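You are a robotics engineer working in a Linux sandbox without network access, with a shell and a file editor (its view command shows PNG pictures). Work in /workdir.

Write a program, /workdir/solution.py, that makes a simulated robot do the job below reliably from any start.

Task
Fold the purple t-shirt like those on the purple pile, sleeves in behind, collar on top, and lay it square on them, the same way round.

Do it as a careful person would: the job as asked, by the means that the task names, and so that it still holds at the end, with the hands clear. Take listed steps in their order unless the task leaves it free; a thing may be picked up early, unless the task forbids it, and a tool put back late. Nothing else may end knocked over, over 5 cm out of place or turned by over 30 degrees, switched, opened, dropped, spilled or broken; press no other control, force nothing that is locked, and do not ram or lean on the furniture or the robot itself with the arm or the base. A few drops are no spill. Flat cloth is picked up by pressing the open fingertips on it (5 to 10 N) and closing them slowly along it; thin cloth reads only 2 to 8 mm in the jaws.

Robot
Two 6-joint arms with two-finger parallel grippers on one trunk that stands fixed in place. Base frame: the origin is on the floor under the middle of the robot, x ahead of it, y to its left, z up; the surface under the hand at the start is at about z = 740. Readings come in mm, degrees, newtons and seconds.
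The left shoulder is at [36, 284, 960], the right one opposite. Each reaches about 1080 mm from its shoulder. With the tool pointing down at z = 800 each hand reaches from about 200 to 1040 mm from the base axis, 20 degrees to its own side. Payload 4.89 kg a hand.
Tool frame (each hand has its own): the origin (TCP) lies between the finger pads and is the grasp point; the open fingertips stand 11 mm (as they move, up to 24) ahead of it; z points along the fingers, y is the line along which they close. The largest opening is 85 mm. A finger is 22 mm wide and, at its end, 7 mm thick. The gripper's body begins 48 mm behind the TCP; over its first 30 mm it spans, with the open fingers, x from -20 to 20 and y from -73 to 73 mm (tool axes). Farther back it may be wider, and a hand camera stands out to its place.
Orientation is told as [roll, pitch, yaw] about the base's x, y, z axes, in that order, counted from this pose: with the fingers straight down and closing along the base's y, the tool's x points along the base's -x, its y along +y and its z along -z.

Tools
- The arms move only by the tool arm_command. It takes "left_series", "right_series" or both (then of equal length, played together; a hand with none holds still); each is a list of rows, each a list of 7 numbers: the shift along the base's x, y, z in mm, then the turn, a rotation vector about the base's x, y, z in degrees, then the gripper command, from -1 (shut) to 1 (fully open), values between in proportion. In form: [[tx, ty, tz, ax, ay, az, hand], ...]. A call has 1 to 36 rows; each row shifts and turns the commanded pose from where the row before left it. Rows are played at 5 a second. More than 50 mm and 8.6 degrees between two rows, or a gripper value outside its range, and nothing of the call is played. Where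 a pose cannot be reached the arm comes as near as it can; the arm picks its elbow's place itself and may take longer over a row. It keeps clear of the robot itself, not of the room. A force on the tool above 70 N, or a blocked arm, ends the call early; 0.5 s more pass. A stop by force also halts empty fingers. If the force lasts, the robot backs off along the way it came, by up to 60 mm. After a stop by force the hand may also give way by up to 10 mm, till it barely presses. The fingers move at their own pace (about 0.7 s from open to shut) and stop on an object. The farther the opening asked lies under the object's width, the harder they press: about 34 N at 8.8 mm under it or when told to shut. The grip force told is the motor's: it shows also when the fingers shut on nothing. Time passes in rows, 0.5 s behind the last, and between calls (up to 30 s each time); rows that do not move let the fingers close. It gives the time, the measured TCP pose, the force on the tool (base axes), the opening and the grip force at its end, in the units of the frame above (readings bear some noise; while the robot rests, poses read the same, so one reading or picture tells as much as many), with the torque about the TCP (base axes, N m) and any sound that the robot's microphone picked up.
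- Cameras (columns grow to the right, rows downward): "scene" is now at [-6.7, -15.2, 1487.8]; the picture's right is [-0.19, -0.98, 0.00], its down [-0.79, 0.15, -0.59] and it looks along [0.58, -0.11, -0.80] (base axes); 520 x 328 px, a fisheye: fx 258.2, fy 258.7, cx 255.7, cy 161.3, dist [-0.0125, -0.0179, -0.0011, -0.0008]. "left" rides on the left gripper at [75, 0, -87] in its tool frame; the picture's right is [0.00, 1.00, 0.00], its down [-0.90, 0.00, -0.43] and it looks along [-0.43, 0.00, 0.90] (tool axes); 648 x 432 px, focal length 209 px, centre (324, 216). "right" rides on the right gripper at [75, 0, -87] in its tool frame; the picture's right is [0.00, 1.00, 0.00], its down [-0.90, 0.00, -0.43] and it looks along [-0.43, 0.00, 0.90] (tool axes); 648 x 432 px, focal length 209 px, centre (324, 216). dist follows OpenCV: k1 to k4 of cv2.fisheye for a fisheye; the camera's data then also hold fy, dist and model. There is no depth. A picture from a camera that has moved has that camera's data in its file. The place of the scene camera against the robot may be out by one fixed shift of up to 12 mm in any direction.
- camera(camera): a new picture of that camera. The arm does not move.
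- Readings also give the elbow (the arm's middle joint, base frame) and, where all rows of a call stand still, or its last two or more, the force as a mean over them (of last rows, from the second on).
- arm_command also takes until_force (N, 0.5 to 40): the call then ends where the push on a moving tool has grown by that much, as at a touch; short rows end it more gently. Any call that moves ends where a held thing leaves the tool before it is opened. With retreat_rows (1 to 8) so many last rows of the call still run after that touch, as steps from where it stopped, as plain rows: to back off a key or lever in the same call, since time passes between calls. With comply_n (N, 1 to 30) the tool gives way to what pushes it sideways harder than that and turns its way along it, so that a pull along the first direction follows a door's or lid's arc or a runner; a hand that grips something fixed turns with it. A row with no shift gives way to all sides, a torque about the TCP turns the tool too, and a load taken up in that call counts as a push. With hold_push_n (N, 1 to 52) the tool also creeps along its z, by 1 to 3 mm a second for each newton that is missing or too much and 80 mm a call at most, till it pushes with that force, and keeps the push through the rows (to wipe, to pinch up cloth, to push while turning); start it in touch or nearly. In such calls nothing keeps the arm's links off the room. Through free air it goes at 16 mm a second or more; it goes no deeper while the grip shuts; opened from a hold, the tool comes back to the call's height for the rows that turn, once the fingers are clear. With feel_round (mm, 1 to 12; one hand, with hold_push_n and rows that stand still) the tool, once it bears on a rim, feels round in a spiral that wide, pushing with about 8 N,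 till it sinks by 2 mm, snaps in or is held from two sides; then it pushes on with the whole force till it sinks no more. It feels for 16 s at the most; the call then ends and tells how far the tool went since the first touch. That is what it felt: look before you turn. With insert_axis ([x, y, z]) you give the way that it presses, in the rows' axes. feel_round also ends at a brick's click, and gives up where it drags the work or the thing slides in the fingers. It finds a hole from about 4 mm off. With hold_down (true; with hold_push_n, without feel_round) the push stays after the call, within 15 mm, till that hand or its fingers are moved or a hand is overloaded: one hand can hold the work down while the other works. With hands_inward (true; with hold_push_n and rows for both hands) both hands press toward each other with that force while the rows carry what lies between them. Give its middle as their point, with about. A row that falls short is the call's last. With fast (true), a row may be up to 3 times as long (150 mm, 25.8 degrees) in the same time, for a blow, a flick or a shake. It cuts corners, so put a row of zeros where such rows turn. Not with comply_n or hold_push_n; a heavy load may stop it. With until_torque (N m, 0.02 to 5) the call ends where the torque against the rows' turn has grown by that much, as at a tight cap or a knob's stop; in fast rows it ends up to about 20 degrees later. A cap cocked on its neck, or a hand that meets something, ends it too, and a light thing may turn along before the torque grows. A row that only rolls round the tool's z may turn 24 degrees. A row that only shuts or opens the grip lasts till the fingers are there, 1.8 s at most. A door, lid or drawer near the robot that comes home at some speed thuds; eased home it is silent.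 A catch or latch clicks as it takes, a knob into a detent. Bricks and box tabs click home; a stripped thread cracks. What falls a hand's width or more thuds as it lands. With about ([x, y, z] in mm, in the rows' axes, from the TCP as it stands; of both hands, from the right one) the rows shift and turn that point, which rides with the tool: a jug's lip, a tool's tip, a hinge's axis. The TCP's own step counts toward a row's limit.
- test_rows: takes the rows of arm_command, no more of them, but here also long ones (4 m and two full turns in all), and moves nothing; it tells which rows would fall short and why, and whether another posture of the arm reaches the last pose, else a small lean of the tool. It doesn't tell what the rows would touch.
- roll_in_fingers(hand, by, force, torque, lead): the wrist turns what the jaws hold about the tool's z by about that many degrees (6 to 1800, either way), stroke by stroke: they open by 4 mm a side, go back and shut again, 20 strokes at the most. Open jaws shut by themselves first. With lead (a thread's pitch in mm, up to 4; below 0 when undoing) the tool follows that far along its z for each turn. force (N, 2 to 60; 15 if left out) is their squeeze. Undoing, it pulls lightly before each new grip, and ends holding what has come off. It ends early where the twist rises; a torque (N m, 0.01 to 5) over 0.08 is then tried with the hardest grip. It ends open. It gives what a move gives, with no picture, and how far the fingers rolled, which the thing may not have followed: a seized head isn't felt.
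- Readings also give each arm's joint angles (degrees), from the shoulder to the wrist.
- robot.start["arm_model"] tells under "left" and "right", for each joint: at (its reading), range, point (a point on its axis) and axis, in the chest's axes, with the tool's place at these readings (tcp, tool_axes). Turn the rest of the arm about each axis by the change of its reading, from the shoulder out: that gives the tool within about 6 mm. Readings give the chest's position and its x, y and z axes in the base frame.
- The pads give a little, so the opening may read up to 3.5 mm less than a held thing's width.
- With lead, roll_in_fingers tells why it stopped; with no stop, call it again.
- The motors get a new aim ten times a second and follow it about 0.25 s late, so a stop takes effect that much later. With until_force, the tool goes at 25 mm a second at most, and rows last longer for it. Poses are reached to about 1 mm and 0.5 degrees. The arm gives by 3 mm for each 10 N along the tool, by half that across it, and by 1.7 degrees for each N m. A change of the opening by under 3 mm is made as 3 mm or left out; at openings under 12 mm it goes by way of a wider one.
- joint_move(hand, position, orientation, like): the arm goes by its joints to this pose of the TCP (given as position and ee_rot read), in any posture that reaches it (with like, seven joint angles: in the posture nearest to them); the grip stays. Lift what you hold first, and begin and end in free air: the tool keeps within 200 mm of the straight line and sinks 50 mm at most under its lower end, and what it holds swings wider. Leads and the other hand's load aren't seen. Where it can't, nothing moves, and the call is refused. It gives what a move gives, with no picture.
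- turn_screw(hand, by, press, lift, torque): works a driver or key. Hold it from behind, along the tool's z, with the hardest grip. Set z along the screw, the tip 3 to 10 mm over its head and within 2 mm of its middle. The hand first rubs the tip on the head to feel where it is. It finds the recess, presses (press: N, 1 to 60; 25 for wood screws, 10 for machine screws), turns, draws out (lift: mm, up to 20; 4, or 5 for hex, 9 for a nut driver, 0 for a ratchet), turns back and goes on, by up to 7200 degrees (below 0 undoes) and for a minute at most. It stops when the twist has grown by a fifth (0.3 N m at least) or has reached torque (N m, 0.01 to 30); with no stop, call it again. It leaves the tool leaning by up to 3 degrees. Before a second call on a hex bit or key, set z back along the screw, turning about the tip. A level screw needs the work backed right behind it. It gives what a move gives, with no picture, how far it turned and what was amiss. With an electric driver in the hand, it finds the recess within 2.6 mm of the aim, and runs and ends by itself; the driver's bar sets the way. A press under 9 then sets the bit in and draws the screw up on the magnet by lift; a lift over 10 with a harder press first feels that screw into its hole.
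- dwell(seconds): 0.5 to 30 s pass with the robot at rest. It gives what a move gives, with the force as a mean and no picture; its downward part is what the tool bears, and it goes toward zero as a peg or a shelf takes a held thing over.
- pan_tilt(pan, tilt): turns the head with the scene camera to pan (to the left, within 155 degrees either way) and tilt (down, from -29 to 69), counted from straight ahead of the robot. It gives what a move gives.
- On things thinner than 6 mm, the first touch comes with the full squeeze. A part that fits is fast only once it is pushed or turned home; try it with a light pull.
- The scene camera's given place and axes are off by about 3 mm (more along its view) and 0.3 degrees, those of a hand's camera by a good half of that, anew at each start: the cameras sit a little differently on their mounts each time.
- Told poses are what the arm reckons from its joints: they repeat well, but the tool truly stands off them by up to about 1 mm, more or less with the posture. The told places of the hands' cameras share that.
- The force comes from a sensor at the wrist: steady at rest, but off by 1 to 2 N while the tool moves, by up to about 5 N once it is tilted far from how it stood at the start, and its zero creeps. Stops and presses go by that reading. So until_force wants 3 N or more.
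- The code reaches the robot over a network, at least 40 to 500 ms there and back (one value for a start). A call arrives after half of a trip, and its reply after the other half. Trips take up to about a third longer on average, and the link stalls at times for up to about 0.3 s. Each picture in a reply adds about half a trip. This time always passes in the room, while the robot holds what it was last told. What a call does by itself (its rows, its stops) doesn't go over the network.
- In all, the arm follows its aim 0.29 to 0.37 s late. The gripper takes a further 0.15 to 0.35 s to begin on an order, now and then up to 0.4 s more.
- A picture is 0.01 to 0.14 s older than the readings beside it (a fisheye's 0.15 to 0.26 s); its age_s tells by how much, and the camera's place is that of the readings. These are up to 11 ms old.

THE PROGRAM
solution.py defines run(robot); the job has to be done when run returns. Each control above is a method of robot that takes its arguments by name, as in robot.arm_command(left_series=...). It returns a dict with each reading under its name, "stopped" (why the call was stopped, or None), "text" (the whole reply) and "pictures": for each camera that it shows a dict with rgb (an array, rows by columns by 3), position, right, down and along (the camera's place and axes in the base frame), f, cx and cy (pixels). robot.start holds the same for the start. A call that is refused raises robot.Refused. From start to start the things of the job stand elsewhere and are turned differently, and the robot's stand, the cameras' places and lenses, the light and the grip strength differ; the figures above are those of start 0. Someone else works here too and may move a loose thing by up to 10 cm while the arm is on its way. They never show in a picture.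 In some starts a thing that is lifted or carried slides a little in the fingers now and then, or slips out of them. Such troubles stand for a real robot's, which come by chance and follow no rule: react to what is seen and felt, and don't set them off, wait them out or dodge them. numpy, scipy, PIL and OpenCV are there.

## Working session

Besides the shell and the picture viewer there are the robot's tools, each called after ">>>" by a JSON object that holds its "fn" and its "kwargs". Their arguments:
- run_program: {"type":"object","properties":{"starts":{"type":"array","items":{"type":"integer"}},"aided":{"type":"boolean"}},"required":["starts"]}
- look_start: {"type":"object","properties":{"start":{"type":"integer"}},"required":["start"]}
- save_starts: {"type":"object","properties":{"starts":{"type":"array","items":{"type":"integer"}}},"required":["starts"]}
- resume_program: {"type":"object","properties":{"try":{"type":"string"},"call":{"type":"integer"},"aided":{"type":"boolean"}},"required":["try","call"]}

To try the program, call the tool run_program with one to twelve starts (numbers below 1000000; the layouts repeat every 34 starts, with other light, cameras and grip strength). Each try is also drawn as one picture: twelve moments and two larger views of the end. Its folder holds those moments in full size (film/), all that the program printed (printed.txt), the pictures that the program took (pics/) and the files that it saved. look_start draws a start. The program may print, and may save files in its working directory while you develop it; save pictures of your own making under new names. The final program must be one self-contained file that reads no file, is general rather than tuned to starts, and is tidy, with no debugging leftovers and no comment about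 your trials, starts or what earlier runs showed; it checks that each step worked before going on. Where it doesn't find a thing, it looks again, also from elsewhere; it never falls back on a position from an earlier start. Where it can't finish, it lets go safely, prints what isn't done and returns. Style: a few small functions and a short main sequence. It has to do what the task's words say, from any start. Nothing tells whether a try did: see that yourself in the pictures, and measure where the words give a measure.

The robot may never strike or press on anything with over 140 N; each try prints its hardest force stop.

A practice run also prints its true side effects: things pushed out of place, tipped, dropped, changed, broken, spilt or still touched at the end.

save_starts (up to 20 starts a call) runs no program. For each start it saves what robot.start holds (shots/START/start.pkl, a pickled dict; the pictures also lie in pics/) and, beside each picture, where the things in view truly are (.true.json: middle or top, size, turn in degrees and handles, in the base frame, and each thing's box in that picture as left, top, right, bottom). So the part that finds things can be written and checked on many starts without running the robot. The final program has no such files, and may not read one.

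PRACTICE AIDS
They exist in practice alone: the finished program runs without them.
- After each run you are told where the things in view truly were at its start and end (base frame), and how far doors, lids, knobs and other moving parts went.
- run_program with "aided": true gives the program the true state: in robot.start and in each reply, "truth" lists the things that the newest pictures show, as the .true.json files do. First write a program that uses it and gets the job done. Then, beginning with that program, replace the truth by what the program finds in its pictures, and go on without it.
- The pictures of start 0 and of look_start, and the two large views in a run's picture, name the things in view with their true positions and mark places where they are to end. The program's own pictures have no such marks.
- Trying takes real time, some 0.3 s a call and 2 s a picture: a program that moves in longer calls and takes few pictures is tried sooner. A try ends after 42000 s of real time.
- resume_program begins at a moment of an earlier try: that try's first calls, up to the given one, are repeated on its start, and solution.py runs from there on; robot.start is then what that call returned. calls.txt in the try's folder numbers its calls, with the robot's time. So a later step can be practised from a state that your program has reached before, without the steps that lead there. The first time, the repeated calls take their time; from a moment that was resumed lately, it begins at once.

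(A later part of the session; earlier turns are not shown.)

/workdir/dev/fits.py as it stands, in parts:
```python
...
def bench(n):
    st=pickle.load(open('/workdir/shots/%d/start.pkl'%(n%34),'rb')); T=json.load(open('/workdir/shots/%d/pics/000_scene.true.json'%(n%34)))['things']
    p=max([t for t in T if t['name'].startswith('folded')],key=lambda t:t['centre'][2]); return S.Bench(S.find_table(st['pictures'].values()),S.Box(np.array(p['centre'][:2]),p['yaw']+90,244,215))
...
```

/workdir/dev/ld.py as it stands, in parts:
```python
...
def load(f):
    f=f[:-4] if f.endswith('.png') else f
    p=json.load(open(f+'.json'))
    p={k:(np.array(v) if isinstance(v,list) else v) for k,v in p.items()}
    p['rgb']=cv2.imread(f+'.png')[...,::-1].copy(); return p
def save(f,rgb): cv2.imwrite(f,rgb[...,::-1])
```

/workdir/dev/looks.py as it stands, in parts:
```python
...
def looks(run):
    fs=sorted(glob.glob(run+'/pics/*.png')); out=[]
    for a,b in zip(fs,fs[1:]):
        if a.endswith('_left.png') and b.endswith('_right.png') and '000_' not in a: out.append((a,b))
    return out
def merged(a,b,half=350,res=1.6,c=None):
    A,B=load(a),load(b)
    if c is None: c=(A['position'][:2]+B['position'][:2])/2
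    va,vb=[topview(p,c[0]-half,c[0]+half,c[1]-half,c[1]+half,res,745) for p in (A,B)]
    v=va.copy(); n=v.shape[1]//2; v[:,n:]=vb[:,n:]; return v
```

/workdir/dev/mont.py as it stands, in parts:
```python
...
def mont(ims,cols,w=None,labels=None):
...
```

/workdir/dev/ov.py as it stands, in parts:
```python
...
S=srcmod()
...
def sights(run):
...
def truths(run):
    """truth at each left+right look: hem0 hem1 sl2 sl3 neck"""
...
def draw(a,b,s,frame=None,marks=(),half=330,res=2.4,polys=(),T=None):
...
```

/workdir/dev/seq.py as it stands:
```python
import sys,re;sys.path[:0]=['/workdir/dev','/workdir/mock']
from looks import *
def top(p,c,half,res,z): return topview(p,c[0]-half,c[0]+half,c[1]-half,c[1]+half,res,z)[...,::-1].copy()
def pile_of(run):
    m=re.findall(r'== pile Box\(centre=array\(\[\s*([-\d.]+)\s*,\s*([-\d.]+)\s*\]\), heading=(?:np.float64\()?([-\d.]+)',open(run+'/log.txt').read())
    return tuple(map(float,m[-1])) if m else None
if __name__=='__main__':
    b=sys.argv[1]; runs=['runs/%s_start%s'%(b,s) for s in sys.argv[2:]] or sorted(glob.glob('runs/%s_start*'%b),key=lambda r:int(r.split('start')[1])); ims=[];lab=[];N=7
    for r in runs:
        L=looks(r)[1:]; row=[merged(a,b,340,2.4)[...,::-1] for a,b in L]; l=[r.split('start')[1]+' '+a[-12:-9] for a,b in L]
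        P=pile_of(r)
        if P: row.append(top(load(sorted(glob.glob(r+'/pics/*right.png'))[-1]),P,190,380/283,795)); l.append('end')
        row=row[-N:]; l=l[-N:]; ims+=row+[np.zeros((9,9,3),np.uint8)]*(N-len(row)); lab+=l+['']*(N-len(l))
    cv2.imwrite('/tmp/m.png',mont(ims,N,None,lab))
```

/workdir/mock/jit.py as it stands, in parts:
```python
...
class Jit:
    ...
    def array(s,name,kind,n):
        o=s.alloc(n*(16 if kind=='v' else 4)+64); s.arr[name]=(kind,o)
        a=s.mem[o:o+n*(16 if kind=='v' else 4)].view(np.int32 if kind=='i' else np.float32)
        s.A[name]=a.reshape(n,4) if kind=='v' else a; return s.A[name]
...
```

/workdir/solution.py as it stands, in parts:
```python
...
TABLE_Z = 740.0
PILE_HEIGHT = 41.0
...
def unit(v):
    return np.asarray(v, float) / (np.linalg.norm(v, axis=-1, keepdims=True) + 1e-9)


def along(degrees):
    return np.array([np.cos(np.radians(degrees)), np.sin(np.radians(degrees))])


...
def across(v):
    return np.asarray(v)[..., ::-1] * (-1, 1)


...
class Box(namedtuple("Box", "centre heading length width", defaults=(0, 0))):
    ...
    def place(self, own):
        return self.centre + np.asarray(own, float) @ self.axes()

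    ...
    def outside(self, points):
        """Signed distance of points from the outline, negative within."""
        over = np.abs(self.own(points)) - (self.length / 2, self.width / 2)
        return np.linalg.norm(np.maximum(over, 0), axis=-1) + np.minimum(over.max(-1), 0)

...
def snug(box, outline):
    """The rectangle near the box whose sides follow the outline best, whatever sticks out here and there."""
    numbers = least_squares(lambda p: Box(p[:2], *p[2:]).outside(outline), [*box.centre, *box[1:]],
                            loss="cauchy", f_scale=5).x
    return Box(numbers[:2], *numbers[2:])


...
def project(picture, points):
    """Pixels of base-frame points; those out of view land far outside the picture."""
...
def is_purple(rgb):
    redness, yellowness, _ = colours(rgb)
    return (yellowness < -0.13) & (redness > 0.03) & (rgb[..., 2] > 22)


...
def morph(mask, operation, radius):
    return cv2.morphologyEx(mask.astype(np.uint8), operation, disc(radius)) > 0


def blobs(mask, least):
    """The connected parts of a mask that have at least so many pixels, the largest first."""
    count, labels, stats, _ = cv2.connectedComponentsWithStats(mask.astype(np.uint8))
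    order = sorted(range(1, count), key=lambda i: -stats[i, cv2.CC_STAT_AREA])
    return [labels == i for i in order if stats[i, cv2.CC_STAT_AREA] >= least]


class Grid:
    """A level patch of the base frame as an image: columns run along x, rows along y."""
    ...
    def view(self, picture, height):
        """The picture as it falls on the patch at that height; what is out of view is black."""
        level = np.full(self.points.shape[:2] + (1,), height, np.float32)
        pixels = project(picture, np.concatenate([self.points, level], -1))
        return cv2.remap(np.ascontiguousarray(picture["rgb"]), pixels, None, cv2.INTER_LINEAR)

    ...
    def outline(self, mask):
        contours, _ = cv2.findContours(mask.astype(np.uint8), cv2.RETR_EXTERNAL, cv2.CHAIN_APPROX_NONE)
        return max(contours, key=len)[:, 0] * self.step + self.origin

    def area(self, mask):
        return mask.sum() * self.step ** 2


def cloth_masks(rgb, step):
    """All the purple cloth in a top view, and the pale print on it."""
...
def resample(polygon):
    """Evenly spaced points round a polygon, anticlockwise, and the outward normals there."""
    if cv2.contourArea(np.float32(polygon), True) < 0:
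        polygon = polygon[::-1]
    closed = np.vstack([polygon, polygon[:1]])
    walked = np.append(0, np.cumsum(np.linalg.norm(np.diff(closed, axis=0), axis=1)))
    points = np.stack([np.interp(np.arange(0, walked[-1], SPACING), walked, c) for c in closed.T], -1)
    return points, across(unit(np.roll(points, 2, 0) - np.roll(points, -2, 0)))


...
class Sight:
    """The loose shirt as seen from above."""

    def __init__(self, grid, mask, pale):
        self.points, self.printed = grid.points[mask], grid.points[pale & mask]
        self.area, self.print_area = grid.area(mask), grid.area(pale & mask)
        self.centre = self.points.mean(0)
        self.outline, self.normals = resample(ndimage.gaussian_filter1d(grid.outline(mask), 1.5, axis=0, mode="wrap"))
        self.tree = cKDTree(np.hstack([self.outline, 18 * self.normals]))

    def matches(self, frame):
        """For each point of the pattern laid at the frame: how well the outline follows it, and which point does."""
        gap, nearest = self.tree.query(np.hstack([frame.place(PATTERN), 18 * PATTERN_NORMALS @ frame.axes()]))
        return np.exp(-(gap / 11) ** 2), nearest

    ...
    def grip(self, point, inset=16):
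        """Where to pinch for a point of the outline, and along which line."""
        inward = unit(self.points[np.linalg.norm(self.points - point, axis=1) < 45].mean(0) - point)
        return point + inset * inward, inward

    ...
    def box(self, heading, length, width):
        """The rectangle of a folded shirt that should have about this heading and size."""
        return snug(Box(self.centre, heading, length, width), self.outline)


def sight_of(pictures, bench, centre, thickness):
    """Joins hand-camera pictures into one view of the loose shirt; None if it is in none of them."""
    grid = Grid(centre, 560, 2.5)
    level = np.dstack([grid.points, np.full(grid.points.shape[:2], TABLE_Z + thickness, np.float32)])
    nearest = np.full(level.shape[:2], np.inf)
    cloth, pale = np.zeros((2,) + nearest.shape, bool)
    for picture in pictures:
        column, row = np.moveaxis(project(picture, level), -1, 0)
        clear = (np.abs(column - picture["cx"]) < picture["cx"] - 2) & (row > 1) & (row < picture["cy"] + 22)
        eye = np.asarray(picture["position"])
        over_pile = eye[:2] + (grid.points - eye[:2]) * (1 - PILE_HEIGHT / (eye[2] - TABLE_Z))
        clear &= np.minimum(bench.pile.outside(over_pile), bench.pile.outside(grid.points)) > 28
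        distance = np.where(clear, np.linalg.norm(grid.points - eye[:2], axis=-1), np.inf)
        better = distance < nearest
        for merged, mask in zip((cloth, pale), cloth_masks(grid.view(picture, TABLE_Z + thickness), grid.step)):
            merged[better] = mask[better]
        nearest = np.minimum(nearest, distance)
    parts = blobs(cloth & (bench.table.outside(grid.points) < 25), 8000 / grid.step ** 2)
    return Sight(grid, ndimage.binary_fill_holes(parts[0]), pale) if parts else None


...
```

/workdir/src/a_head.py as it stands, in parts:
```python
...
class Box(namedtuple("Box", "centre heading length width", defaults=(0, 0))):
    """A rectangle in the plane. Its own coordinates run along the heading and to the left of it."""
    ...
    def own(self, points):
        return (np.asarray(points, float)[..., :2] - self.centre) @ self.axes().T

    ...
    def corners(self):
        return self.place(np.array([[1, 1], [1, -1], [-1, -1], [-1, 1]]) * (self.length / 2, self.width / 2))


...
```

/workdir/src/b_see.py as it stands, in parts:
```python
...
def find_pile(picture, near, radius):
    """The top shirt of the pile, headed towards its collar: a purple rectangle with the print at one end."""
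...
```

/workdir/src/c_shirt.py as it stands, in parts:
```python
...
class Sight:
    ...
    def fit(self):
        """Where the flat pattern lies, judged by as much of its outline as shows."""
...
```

View /tmp/m.png

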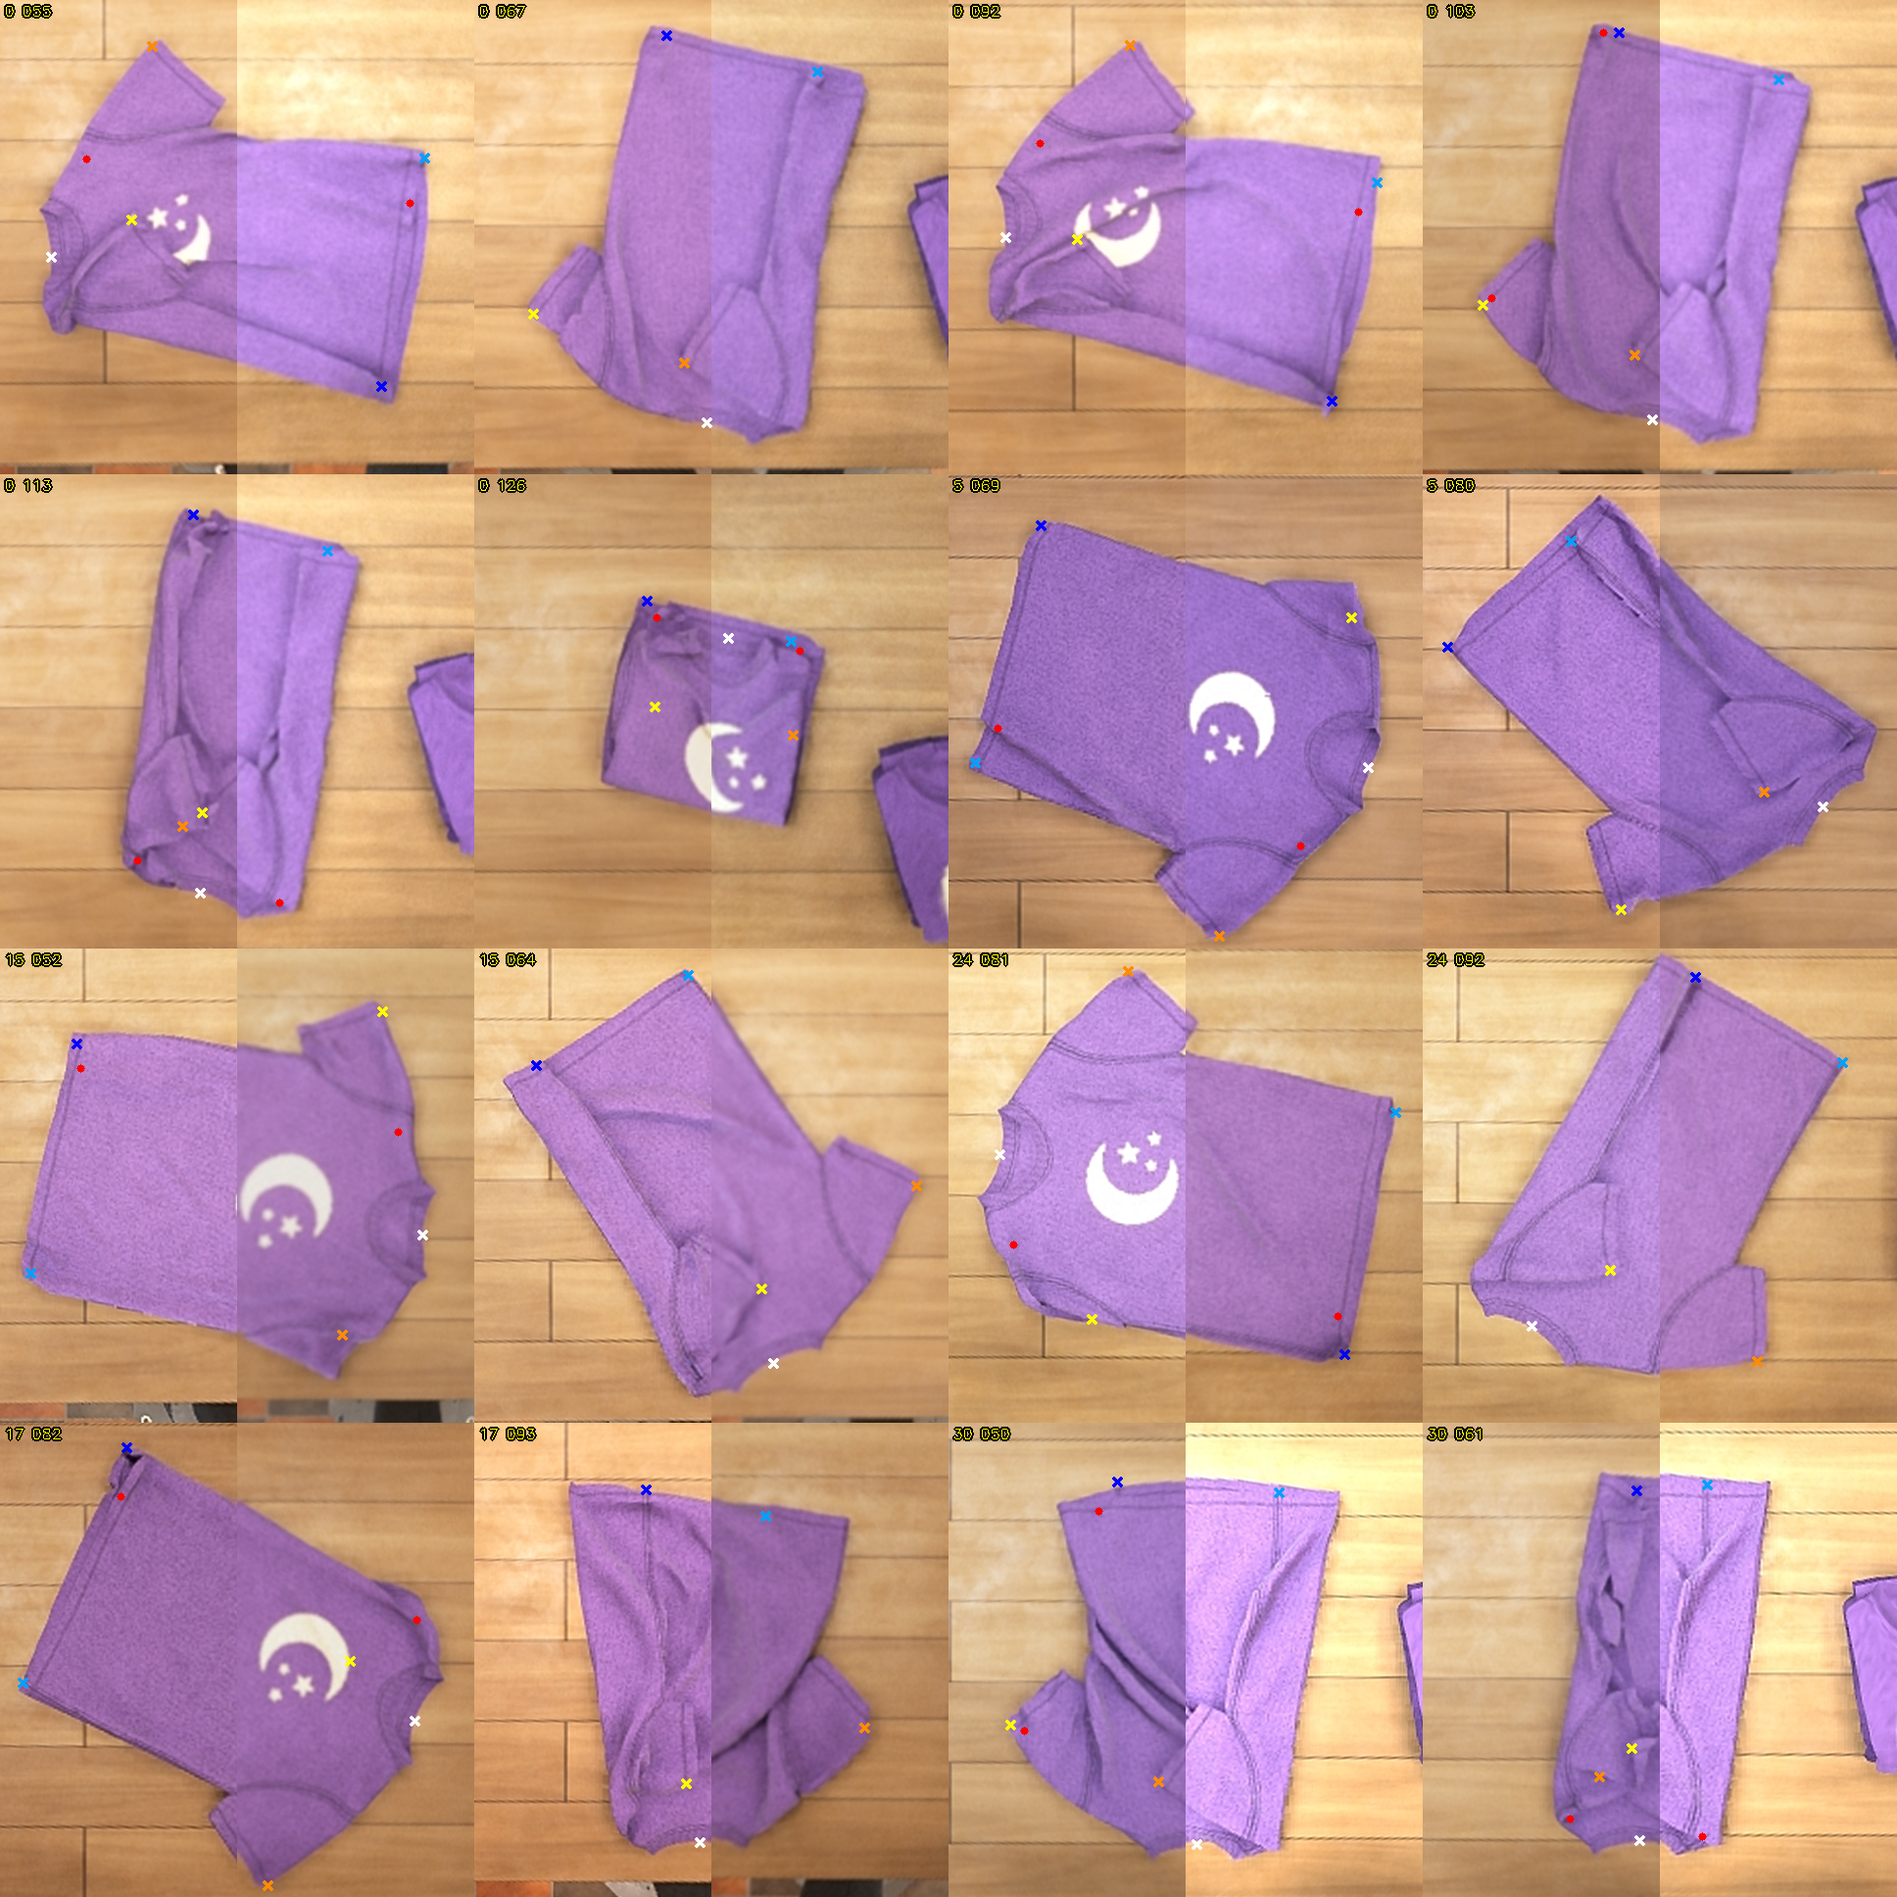

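```bash
cd /workdir
cat > /tmp/z.py <<'E'
import sys;sys.path[:0]=['/workdir/dev']
from ov import *
ims=[];lab=[]
for sid,tag in ((5,'069'),(15,'052'),(24,'081'),(17,'082'),(24,'067'),(11,'068')):
    r='runs/012_start%d'%sid
    for a,c,s in sights(r):
        if a[-12:-9]==tag:
            fr=s.fit(); own=fr.own(s.printed); o=fr.own(s.outline)
            im=np.zeros((560,600,3),np.uint8)
            px=lambda q:np.c_[300-q[:,1],500-q[:,0]].astype(np.int32)
            for p in px(own): cv2.circle(im,tuple(map(int,p)),1,(255,255,255),-1)
            cv2.polylines(im,[px(o)],True,(255,0,255),1); cv2.polylines(im,[px(S.PATTERN)],True,(0,255,0),1)
            (cx,cy),R=cv2.minEnclosingCircle(np.float32(own)); print(sid,tag,own.mean(0).round(),round(cx),round(cy),round(R),s.print_area)
            ims.append(im); lab.append('%d %s'%(sid,tag))
            if sid==24 and tag=='081': np.save('/tmp/print.npy',own)
cv2.imwrite('/tmp/m.png',mont(ims,3,None,lab))
E
rm -f /tmp/m.png; python3 /tmp/z.py; python3 - <<'E'
import json,glob
f=sorted(glob.glob('/workdir/shots/*/pics/*scene*.true.json'))[0]; print(f); print(json.dumps(json.load(open(f)))[:2500])
E
```

```text
5 069 [271.  24.] 270 6 56 4687.5
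15 052 [291.  14.] 289 -4 59 5256.25
24 081 [293.  11.] 292 -8 59 5243.75
17 082 [298.  25.] 296 8 59 5231.25
24 067 [302.   4.] 301 -13 55 4862.5
11 068 [270.  24.] 269 4 59 5075.0
/workdir/shots/0/pics/000_scene.true.json
{"time_s": 0.0, "things": [{"name": "purple t-shirt", "centre": [530.0, -15.0, 766.0], "corners": [[432.0, 22.0, 750.0], [520.0, -133.0, 760.0], [671.0, -9.0, 746.0], [468.0, 87.0, 747.0]], "top_z": 822.0, "own_corners": [[435.0, 20.0, 742.0], [568.0, -80.0, 742.0], [583.0, -57.0, 756.0], [497.0, 57.0, 741.0]], "lies_open": 0.2, "neck": [645.0, -64.0, 748.0], "box": [199, 138, 261, 195]}, {"name": "folded purple t-shirt", "centre": [500.0, -315.0, 771.0], "size": [215.0, 244.0, 21.0], "yaw": -76.0, "tilt": 0, "foot_top_z": [761.0, 781.0], "box": [275, 130, 349, 191]}, {"name": "folded purple t-shirt", "centre": [511.0, -302.0, 750.0], "size": [215.0, 244.0, 21.0], "yaw": -78.0, "tilt": 0, "foot_top_z": [738.0, 762.0], "box": [272, 145, 344, 192]}]}
```

View /tmp/m.png

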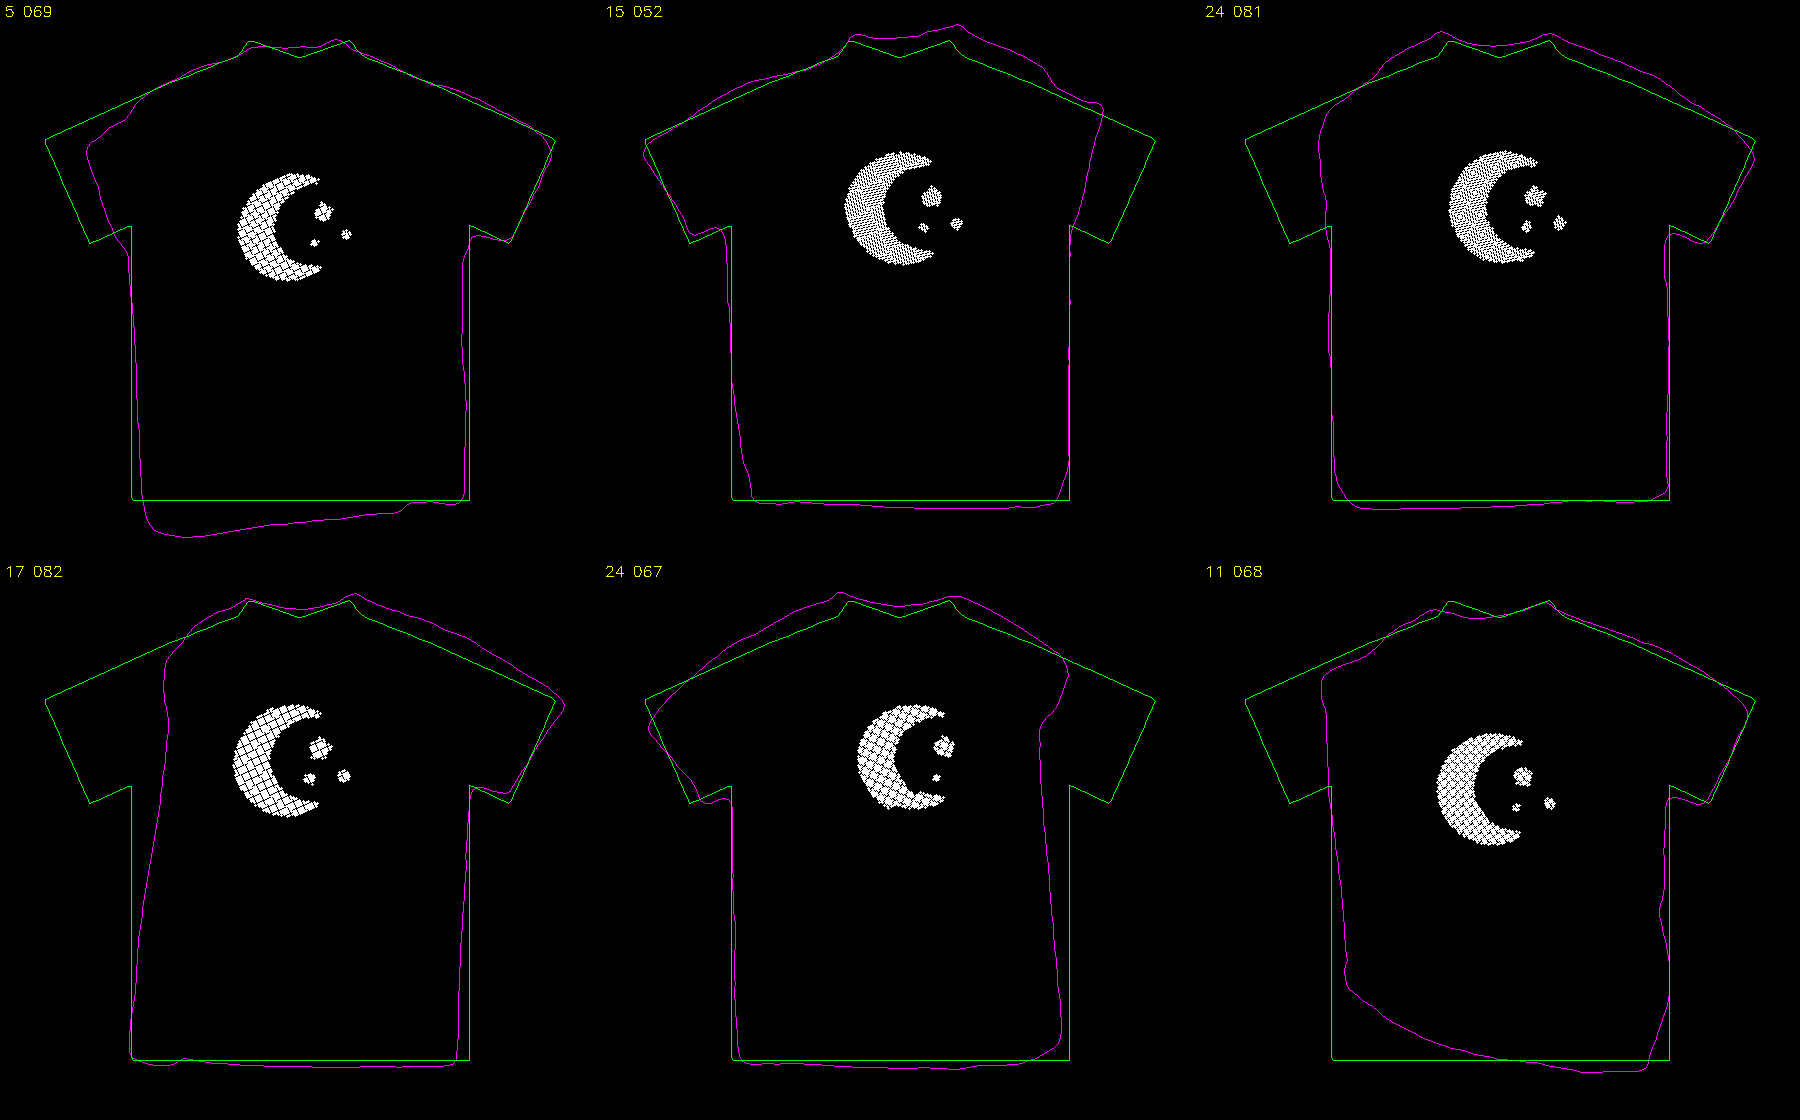

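```bash
cd /workdir; cat > /tmp/z.py <<'E'
import sys;sys.path[:0]=['/workdir/dev']
from ov import *
p=load('runs/012_start0/pics/129_right.png'); B=S.Box(np.array([500.,-315]),14,244,215); ims=[]
for z in (781,771):
    half,res=170,0.55; im=top(p,B.centre,half,res,z)
    px=lambda q:np.c_[(B.centre[1]+half-q[:,1])/res,(B.centre[0]+half-q[:,0])/res].astype(np.int32)
    cv2.polylines(im,[px(B.corners())],True,(0,255,0),1)
    sn=S.find_pile(p,B.centre,150); cv2.polylines(im,[px(sn.corners())],True,(0,0,255),1)
    ims.append(im)
a,c=[x for x in looks('runs/012_start0') if '126' in x[0]][0]
ims.append(merged(a,c,170,0.55,np.array([644.,7]))[...,::-1].copy())
print(p['position'],sn)
cv2.imwrite('/tmp/m.png',mont(ims,3,None,['781','771','packet']))
E
rm -f /tmp/m.png; python3 /tmp/z.py
```

```text
[ 484.9 -350.9 1099.3] Box(centre=array([ 497.92091812, -315.82428185]), heading=np.float64(12.274002861118326), length=np.float64(214.2479936731949), width=np.float64(195.81533856012015))
```

View /tmp/m.png

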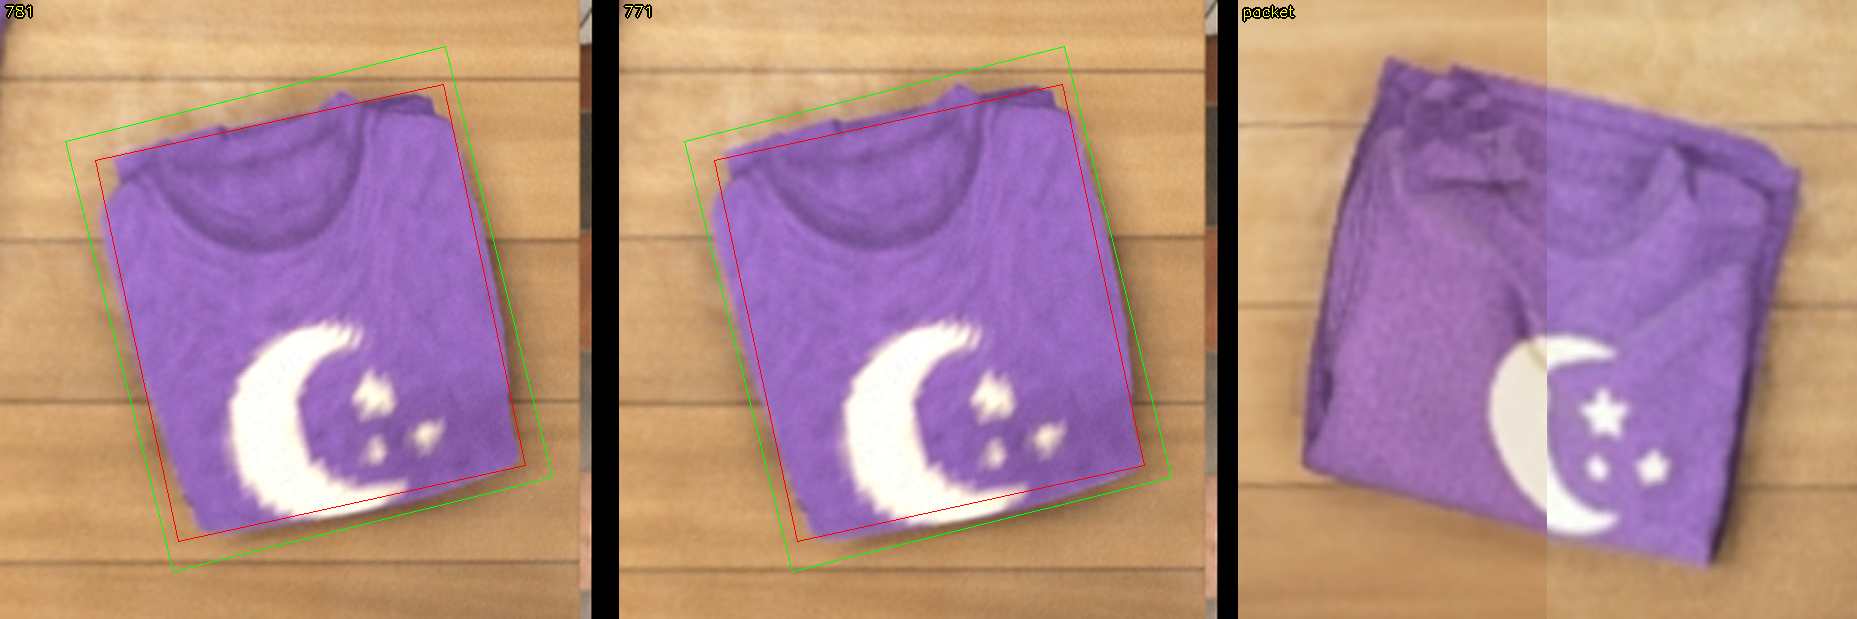

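```bash
cd /workdir; mkdir -p dev/old/src_012 && cp src/*.py dev/old/src_012/ && cp solution.py dev/sol_012.py; cat > src/c_shirt.py <<'E'


# ---------------------------------------------------------------- the shirt's shape

# The flat shirt, from the middle of its hem: along towards the collar, and to the side.
HEM_CORNER, ARMPIT, CUFF, SLEEVE_TIP, SLEEVE_TOP = (0, 166), (272, 167), (263, 208), (356, 260), (403, 197)
SHOULDER, NECK_SIDE, COLLAR_TIP, NAPE = (439, 135), (463, 72), (474, 54), (460, 0)
HALF_PATTERN = np.array([(0, 0), HEM_CORNER, ARMPIT, CUFF, SLEEVE_TIP, SLEEVE_TOP, SHOULDER, NECK_SIDE, COLLAR_TIP, NAPE], float)
# The print is a crescent: a disc less another, each given by its middle and its radius.
MOON, MOON_RADIUS, BITE, BITE_RADIUS = np.array([300.0, 0.0]), 56.0, np.array([300.0, -26.0]), 45.0
SPACING = 6.0


def resample(polygon):
    """Evenly spaced points round a polygon, anticlockwise, and the outward normals there."""
    if cv2.contourArea(np.float32(polygon), True) < 0:
        polygon = polygon[::-1]
    closed = np.vstack([polygon, polygon[:1]])
    walked = np.append(0, np.cumsum(np.linalg.norm(np.diff(closed, axis=0), axis=1)))
    points = np.stack([np.interp(np.arange(0, walked[-1], SPACING), walked, c) for c in closed.T], -1)
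    return points, across(unit(np.roll(points, 2, 0) - np.roll(points, -2, 0)))


PATTERN, PATTERN_NORMALS = resample(np.vstack([HALF_PATTERN, HALF_PATTERN[-2:0:-1] * (1, -1)]))


def stretch(start, end, side=1):
    """The part of the pattern's edge within a rectangle of its own coordinates."""
    corners = np.multiply([start, end], (1, side))
    return ((PATTERN >= corners.min(0)) & (PATTERN <= corners.max(0))).all(1)


WHOLE, NECK = stretch((-5, -300), (500, 300)), stretch((430, -130), (500, 130))


def chest_frame(grid, pale):
    """Where the flat shirt would lie, judged by its print alone; None if too little of that shows."""
    parts = blobs(pale, 2000 / grid.step ** 2)
    if not parts:
        return None
    edge = resample(grid.outline(parts[0]))[0]

    def frame_at(x, y, heading):
        return Box(Box(np.array([x, y]), heading).place(-MOON), heading)

    def errors(numbers):
        own = frame_at(*numbers).own(edge)
        return np.maximum(np.linalg.norm(own - MOON, axis=1) - MOON_RADIUS, BITE_RADIUS - np.linalg.norm(own - BITE, axis=1)) + 1

    best = min((least_squares(errors, [*(edge.mean(0) - 20 * along(heading + 90)), heading], loss="cauchy", f_scale=3, max_nfev=25)
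                for heading in range(0, 360, 45)), key=lambda result: result.cost)
    return frame_at(*best.x) if SPACING * np.sum(np.abs(best.fun) < 4) > 200 else None


class Sight:
    """The loose shirt as seen from above."""

    def __init__(self, grid, mask, pale, creased):
        self.points, self.creased = grid.points[mask], creased[mask]
        self.area, self.print_area = grid.area(mask), grid.area(pale & mask)
        self.centre = self.points.mean(0)
        self.chest = chest_frame(grid, pale & mask)
        self.outline, self.normals = resample(ndimage.gaussian_filter1d(grid.outline(mask), 1.5, axis=0, mode="wrap"))
        self.tree = cKDTree(np.hstack([self.outline, 18 * self.normals]))

    def matches(self, frame):
        """For each point of the pattern laid at the frame: how well the outline follows it, and which point does."""
        gap, nearest = self.tree.query(np.hstack([frame.place(PATTERN), 18 * PATTERN_NORMALS @ frame.axes()]))
        return np.exp(-(gap / 11) ** 2), nearest

    def settle(self, frame, part=WHOLE, stiffness=0.5):
        """Nudges that part of the pattern on to the outline that it nearly follows; stiffness holds back its turn."""
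        pivot = PATTERN[part].mean(0)
        for softness in (0.12, 0.12, 0.25, 0.25, 0.5, 0.5, 1, 1):
            quality, nearest = self.matches(frame)
            placed, normals = frame.place(PATTERN), self.normals[nearest]
            levers = np.column_stack([normals, (across(placed - frame.place(pivot)) * normals).sum(1) / 300])
            weighted = levers.T * part * quality ** softness
            errors = ((self.outline[nearest] - placed) * normals).sum(1)
            change = np.linalg.solve(weighted @ levers + np.diag([0.5, 0.5, stiffness]), weighted @ errors)
            heading = frame.heading + np.degrees(change[2] / 300)
            frame = Box(Box(frame.place(pivot) + change[:2], heading).place(-pivot), heading)
        return frame

    def support(self, frame):
        """The length of outline that the pattern explains, less a share for the cloth that lies outside it."""
        quality, _ = self.matches(frame)
        polygon = np.float32(PATTERN[::2])
        stray = np.mean([cv2.pointPolygonTest(polygon, p, True) < -12 for p in frame.own(self.points[::97]).tolist()])
        return SPACING * quality.sum() - stray * self.area / 50

    def fit(self):
        """Where the flat pattern lies, judged by the print and by as much of the outline as shows."""
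        if self.chest:
            turned = (Box(Box(self.chest.place(MOON), self.chest.heading + turn).place(-MOON), self.chest.heading + turn) for turn in (0, -7, 7))
            return max(map(self.settle, turned), key=self.support)
        guesses = []
        for heading in range(0, 360, 5):
            axes = Box(0, heading).axes()
            seen, known = np.nonzero(self.normals @ (PATTERN_NORMALS @ axes).T > 0.96)
            offsets = self.outline[seen] - PATTERN[known] @ axes - self.centre
            votes, *edges = np.histogram2d(*offsets.T, bins=100, range=[(-600, 600)] * 2)
            votes = cv2.GaussianBlur(votes, (0, 0), 0.7)
            row, column = np.unravel_index(votes.argmax(), votes.shape)
            guesses.append((votes.max(), Box(self.centre + (edges[0][row] + 6, edges[1][column] + 6), heading)))
        guesses.sort(key=lambda guess: -guess[0])
        return max((self.settle(frame) for _, frame in guesses[:24]), key=self.support)

    def follows(self, frame, part):
        """The share of that part of the pattern's edge that shows in the outline."""
        return np.mean(self.matches(frame)[0][part] > 0.25)

    def creases(self, box):
        """The share of the cloth within the box that shows creases or edges."""
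        return self.creased[box.outside(self.points) < 0].mean()

    def nearest(self, point):
        return self.outline[np.linalg.norm(self.outline - point, axis=1).argmin()]

    def grip(self, point, inset=16):
        """Where to pinch for a point of the outline, and along which line."""
        inward = unit(self.points[np.linalg.norm(self.points - point, axis=1) < 45].mean(0) - point)
        return point + inset * inward, inward

    def edge(self, frame, direction, offset):
        """How far the cloth reaches from the frame's origin in a direction of its own, that far to the left of it."""
        own = Box(frame.centre, frame.heading + direction).own(self.points)
        return own[np.abs(own[:, 1] - offset) < 6, 0].max(initial=-1000)

    def box(self, heading, length, width):
        """The rectangle of a folded shirt that should have about this heading and size."""
        return snug(Box(self.centre, heading, length, width), self.outline)


def crease_mask(rgb, plain):
    """Where the plain cloth in a top view is clearly lighter or darker than close by."""
    brightness = np.log(rgb.astype(np.float32).mean(-1) + 6)
    inner = morph(plain, cv2.MORPH_ERODE, 3).astype(np.float32)
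    fine, coarse = (cv2.GaussianBlur(brightness * inner, (0, 0), blur) / (cv2.GaussianBlur(inner, (0, 0), blur) + 1e-6) for blur in (1.2, 4))
    return (np.abs(fine - coarse) > 0.035) & (inner > 0)


def sight_of(pictures, bench, centre, thickness, on_pile=False):
    """Joins hand-camera pictures into one view of the loose shirt; None if it is in none of them."""
    grid = Grid(centre, 560, 2.5)
    level = np.dstack([grid.points, np.full(grid.points.shape[:2], TABLE_Z + thickness, np.float32)])
    nearest = np.full(level.shape[:2], np.inf)
    cloth, pale, creased = np.zeros((3,) + nearest.shape, bool)
    for picture in pictures:
        column, row = np.moveaxis(project(picture, level), -1, 0)
        clear = (np.abs(column - picture["cx"]) < picture["cx"] - 2) & (row > 1) & (row < picture["cy"] + 22)
        eye = np.asarray(picture["position"])
        over_pile = eye[:2] + (grid.points - eye[:2]) * (1 - PILE_HEIGHT / (eye[2] - TABLE_Z))
        clear &= on_pile | (np.minimum(bench.pile.outside(over_pile), bench.pile.outside(grid.points)) > 28)
        distance = np.where(clear, np.linalg.norm(grid.points - eye[:2], axis=-1), np.inf)
        better = distance < nearest
        rgb = grid.view(picture, TABLE_Z + thickness)
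        masks = cloth_masks(rgb, grid.step)
        for merged, mask in zip((cloth, pale, creased), (*masks, crease_mask(rgb, is_purple(rgb) & masks[0] & ~masks[1]))):
            merged[better] = mask[better]
        nearest = np.minimum(nearest, distance)
    parts = blobs(cloth & (bench.table.outside(grid.points) < 25), 8000 / grid.step ** 2)
    return Sight(grid, ndimage.binary_fill_holes(parts[0]), pale, creased) if parts else None
E
cat > dev/ov2.py <<'E'
import sys;sys.path[:0]=['/workdir/dev']
from ov import *
import time
def alls(b,ids):
    for sid in ids:
        r='runs/%s_start%s'%(b,sid); TT=truths(r) if os.path.exists(r+'/log.txt') else {}
        for a,c,s in sights(r):
            if s is not None: yield sid,a,c,s,TT.get(a)
def mark_creases(im,s,half,res):
    q=s.points[s.creased]; c=s.centre; p=np.c_[(c[1]+half-q[:,1])/res,(c[0]+half-q[:,0])/res].astype(int); p=p[((p>=0)&(p<im.shape[0])).all(1)]; im[p[:,1],p[:,0]]=(0,0,0)
if __name__=='__main__':
    ims=[];lab=[]
    for sid,a,c,s,T in alls(sys.argv[1],sys.argv[2:]):
        if s.print_area<500 or a[-12:-9]=='006': continue
        fr=s.fit(); im=draw(a,c,s,fr,T=T,half=320,res=2.5,polys=[s.chest.place([(300,0),(460,0)])] if s.chest else []); mark_creases(im,s,320,2.5)
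        ims.append(im); lab.append('%s %s %.0f c%.0f'%(sid,a[-12:-9],s.support(fr),100*s.creases(S.Box(fr.place((280,0)),fr.heading,200,240))))
    cv2.imwrite('/tmp/m.png',mont(ims,7,None,lab))
E
rm -f /tmp/m.png; time python3 dev/ov2.py 012 0 2 5 8 11 15 17 22 24 26 30
```

```text
real	0m30.254s
user	0m27.090s
sys	0m1.973s
```

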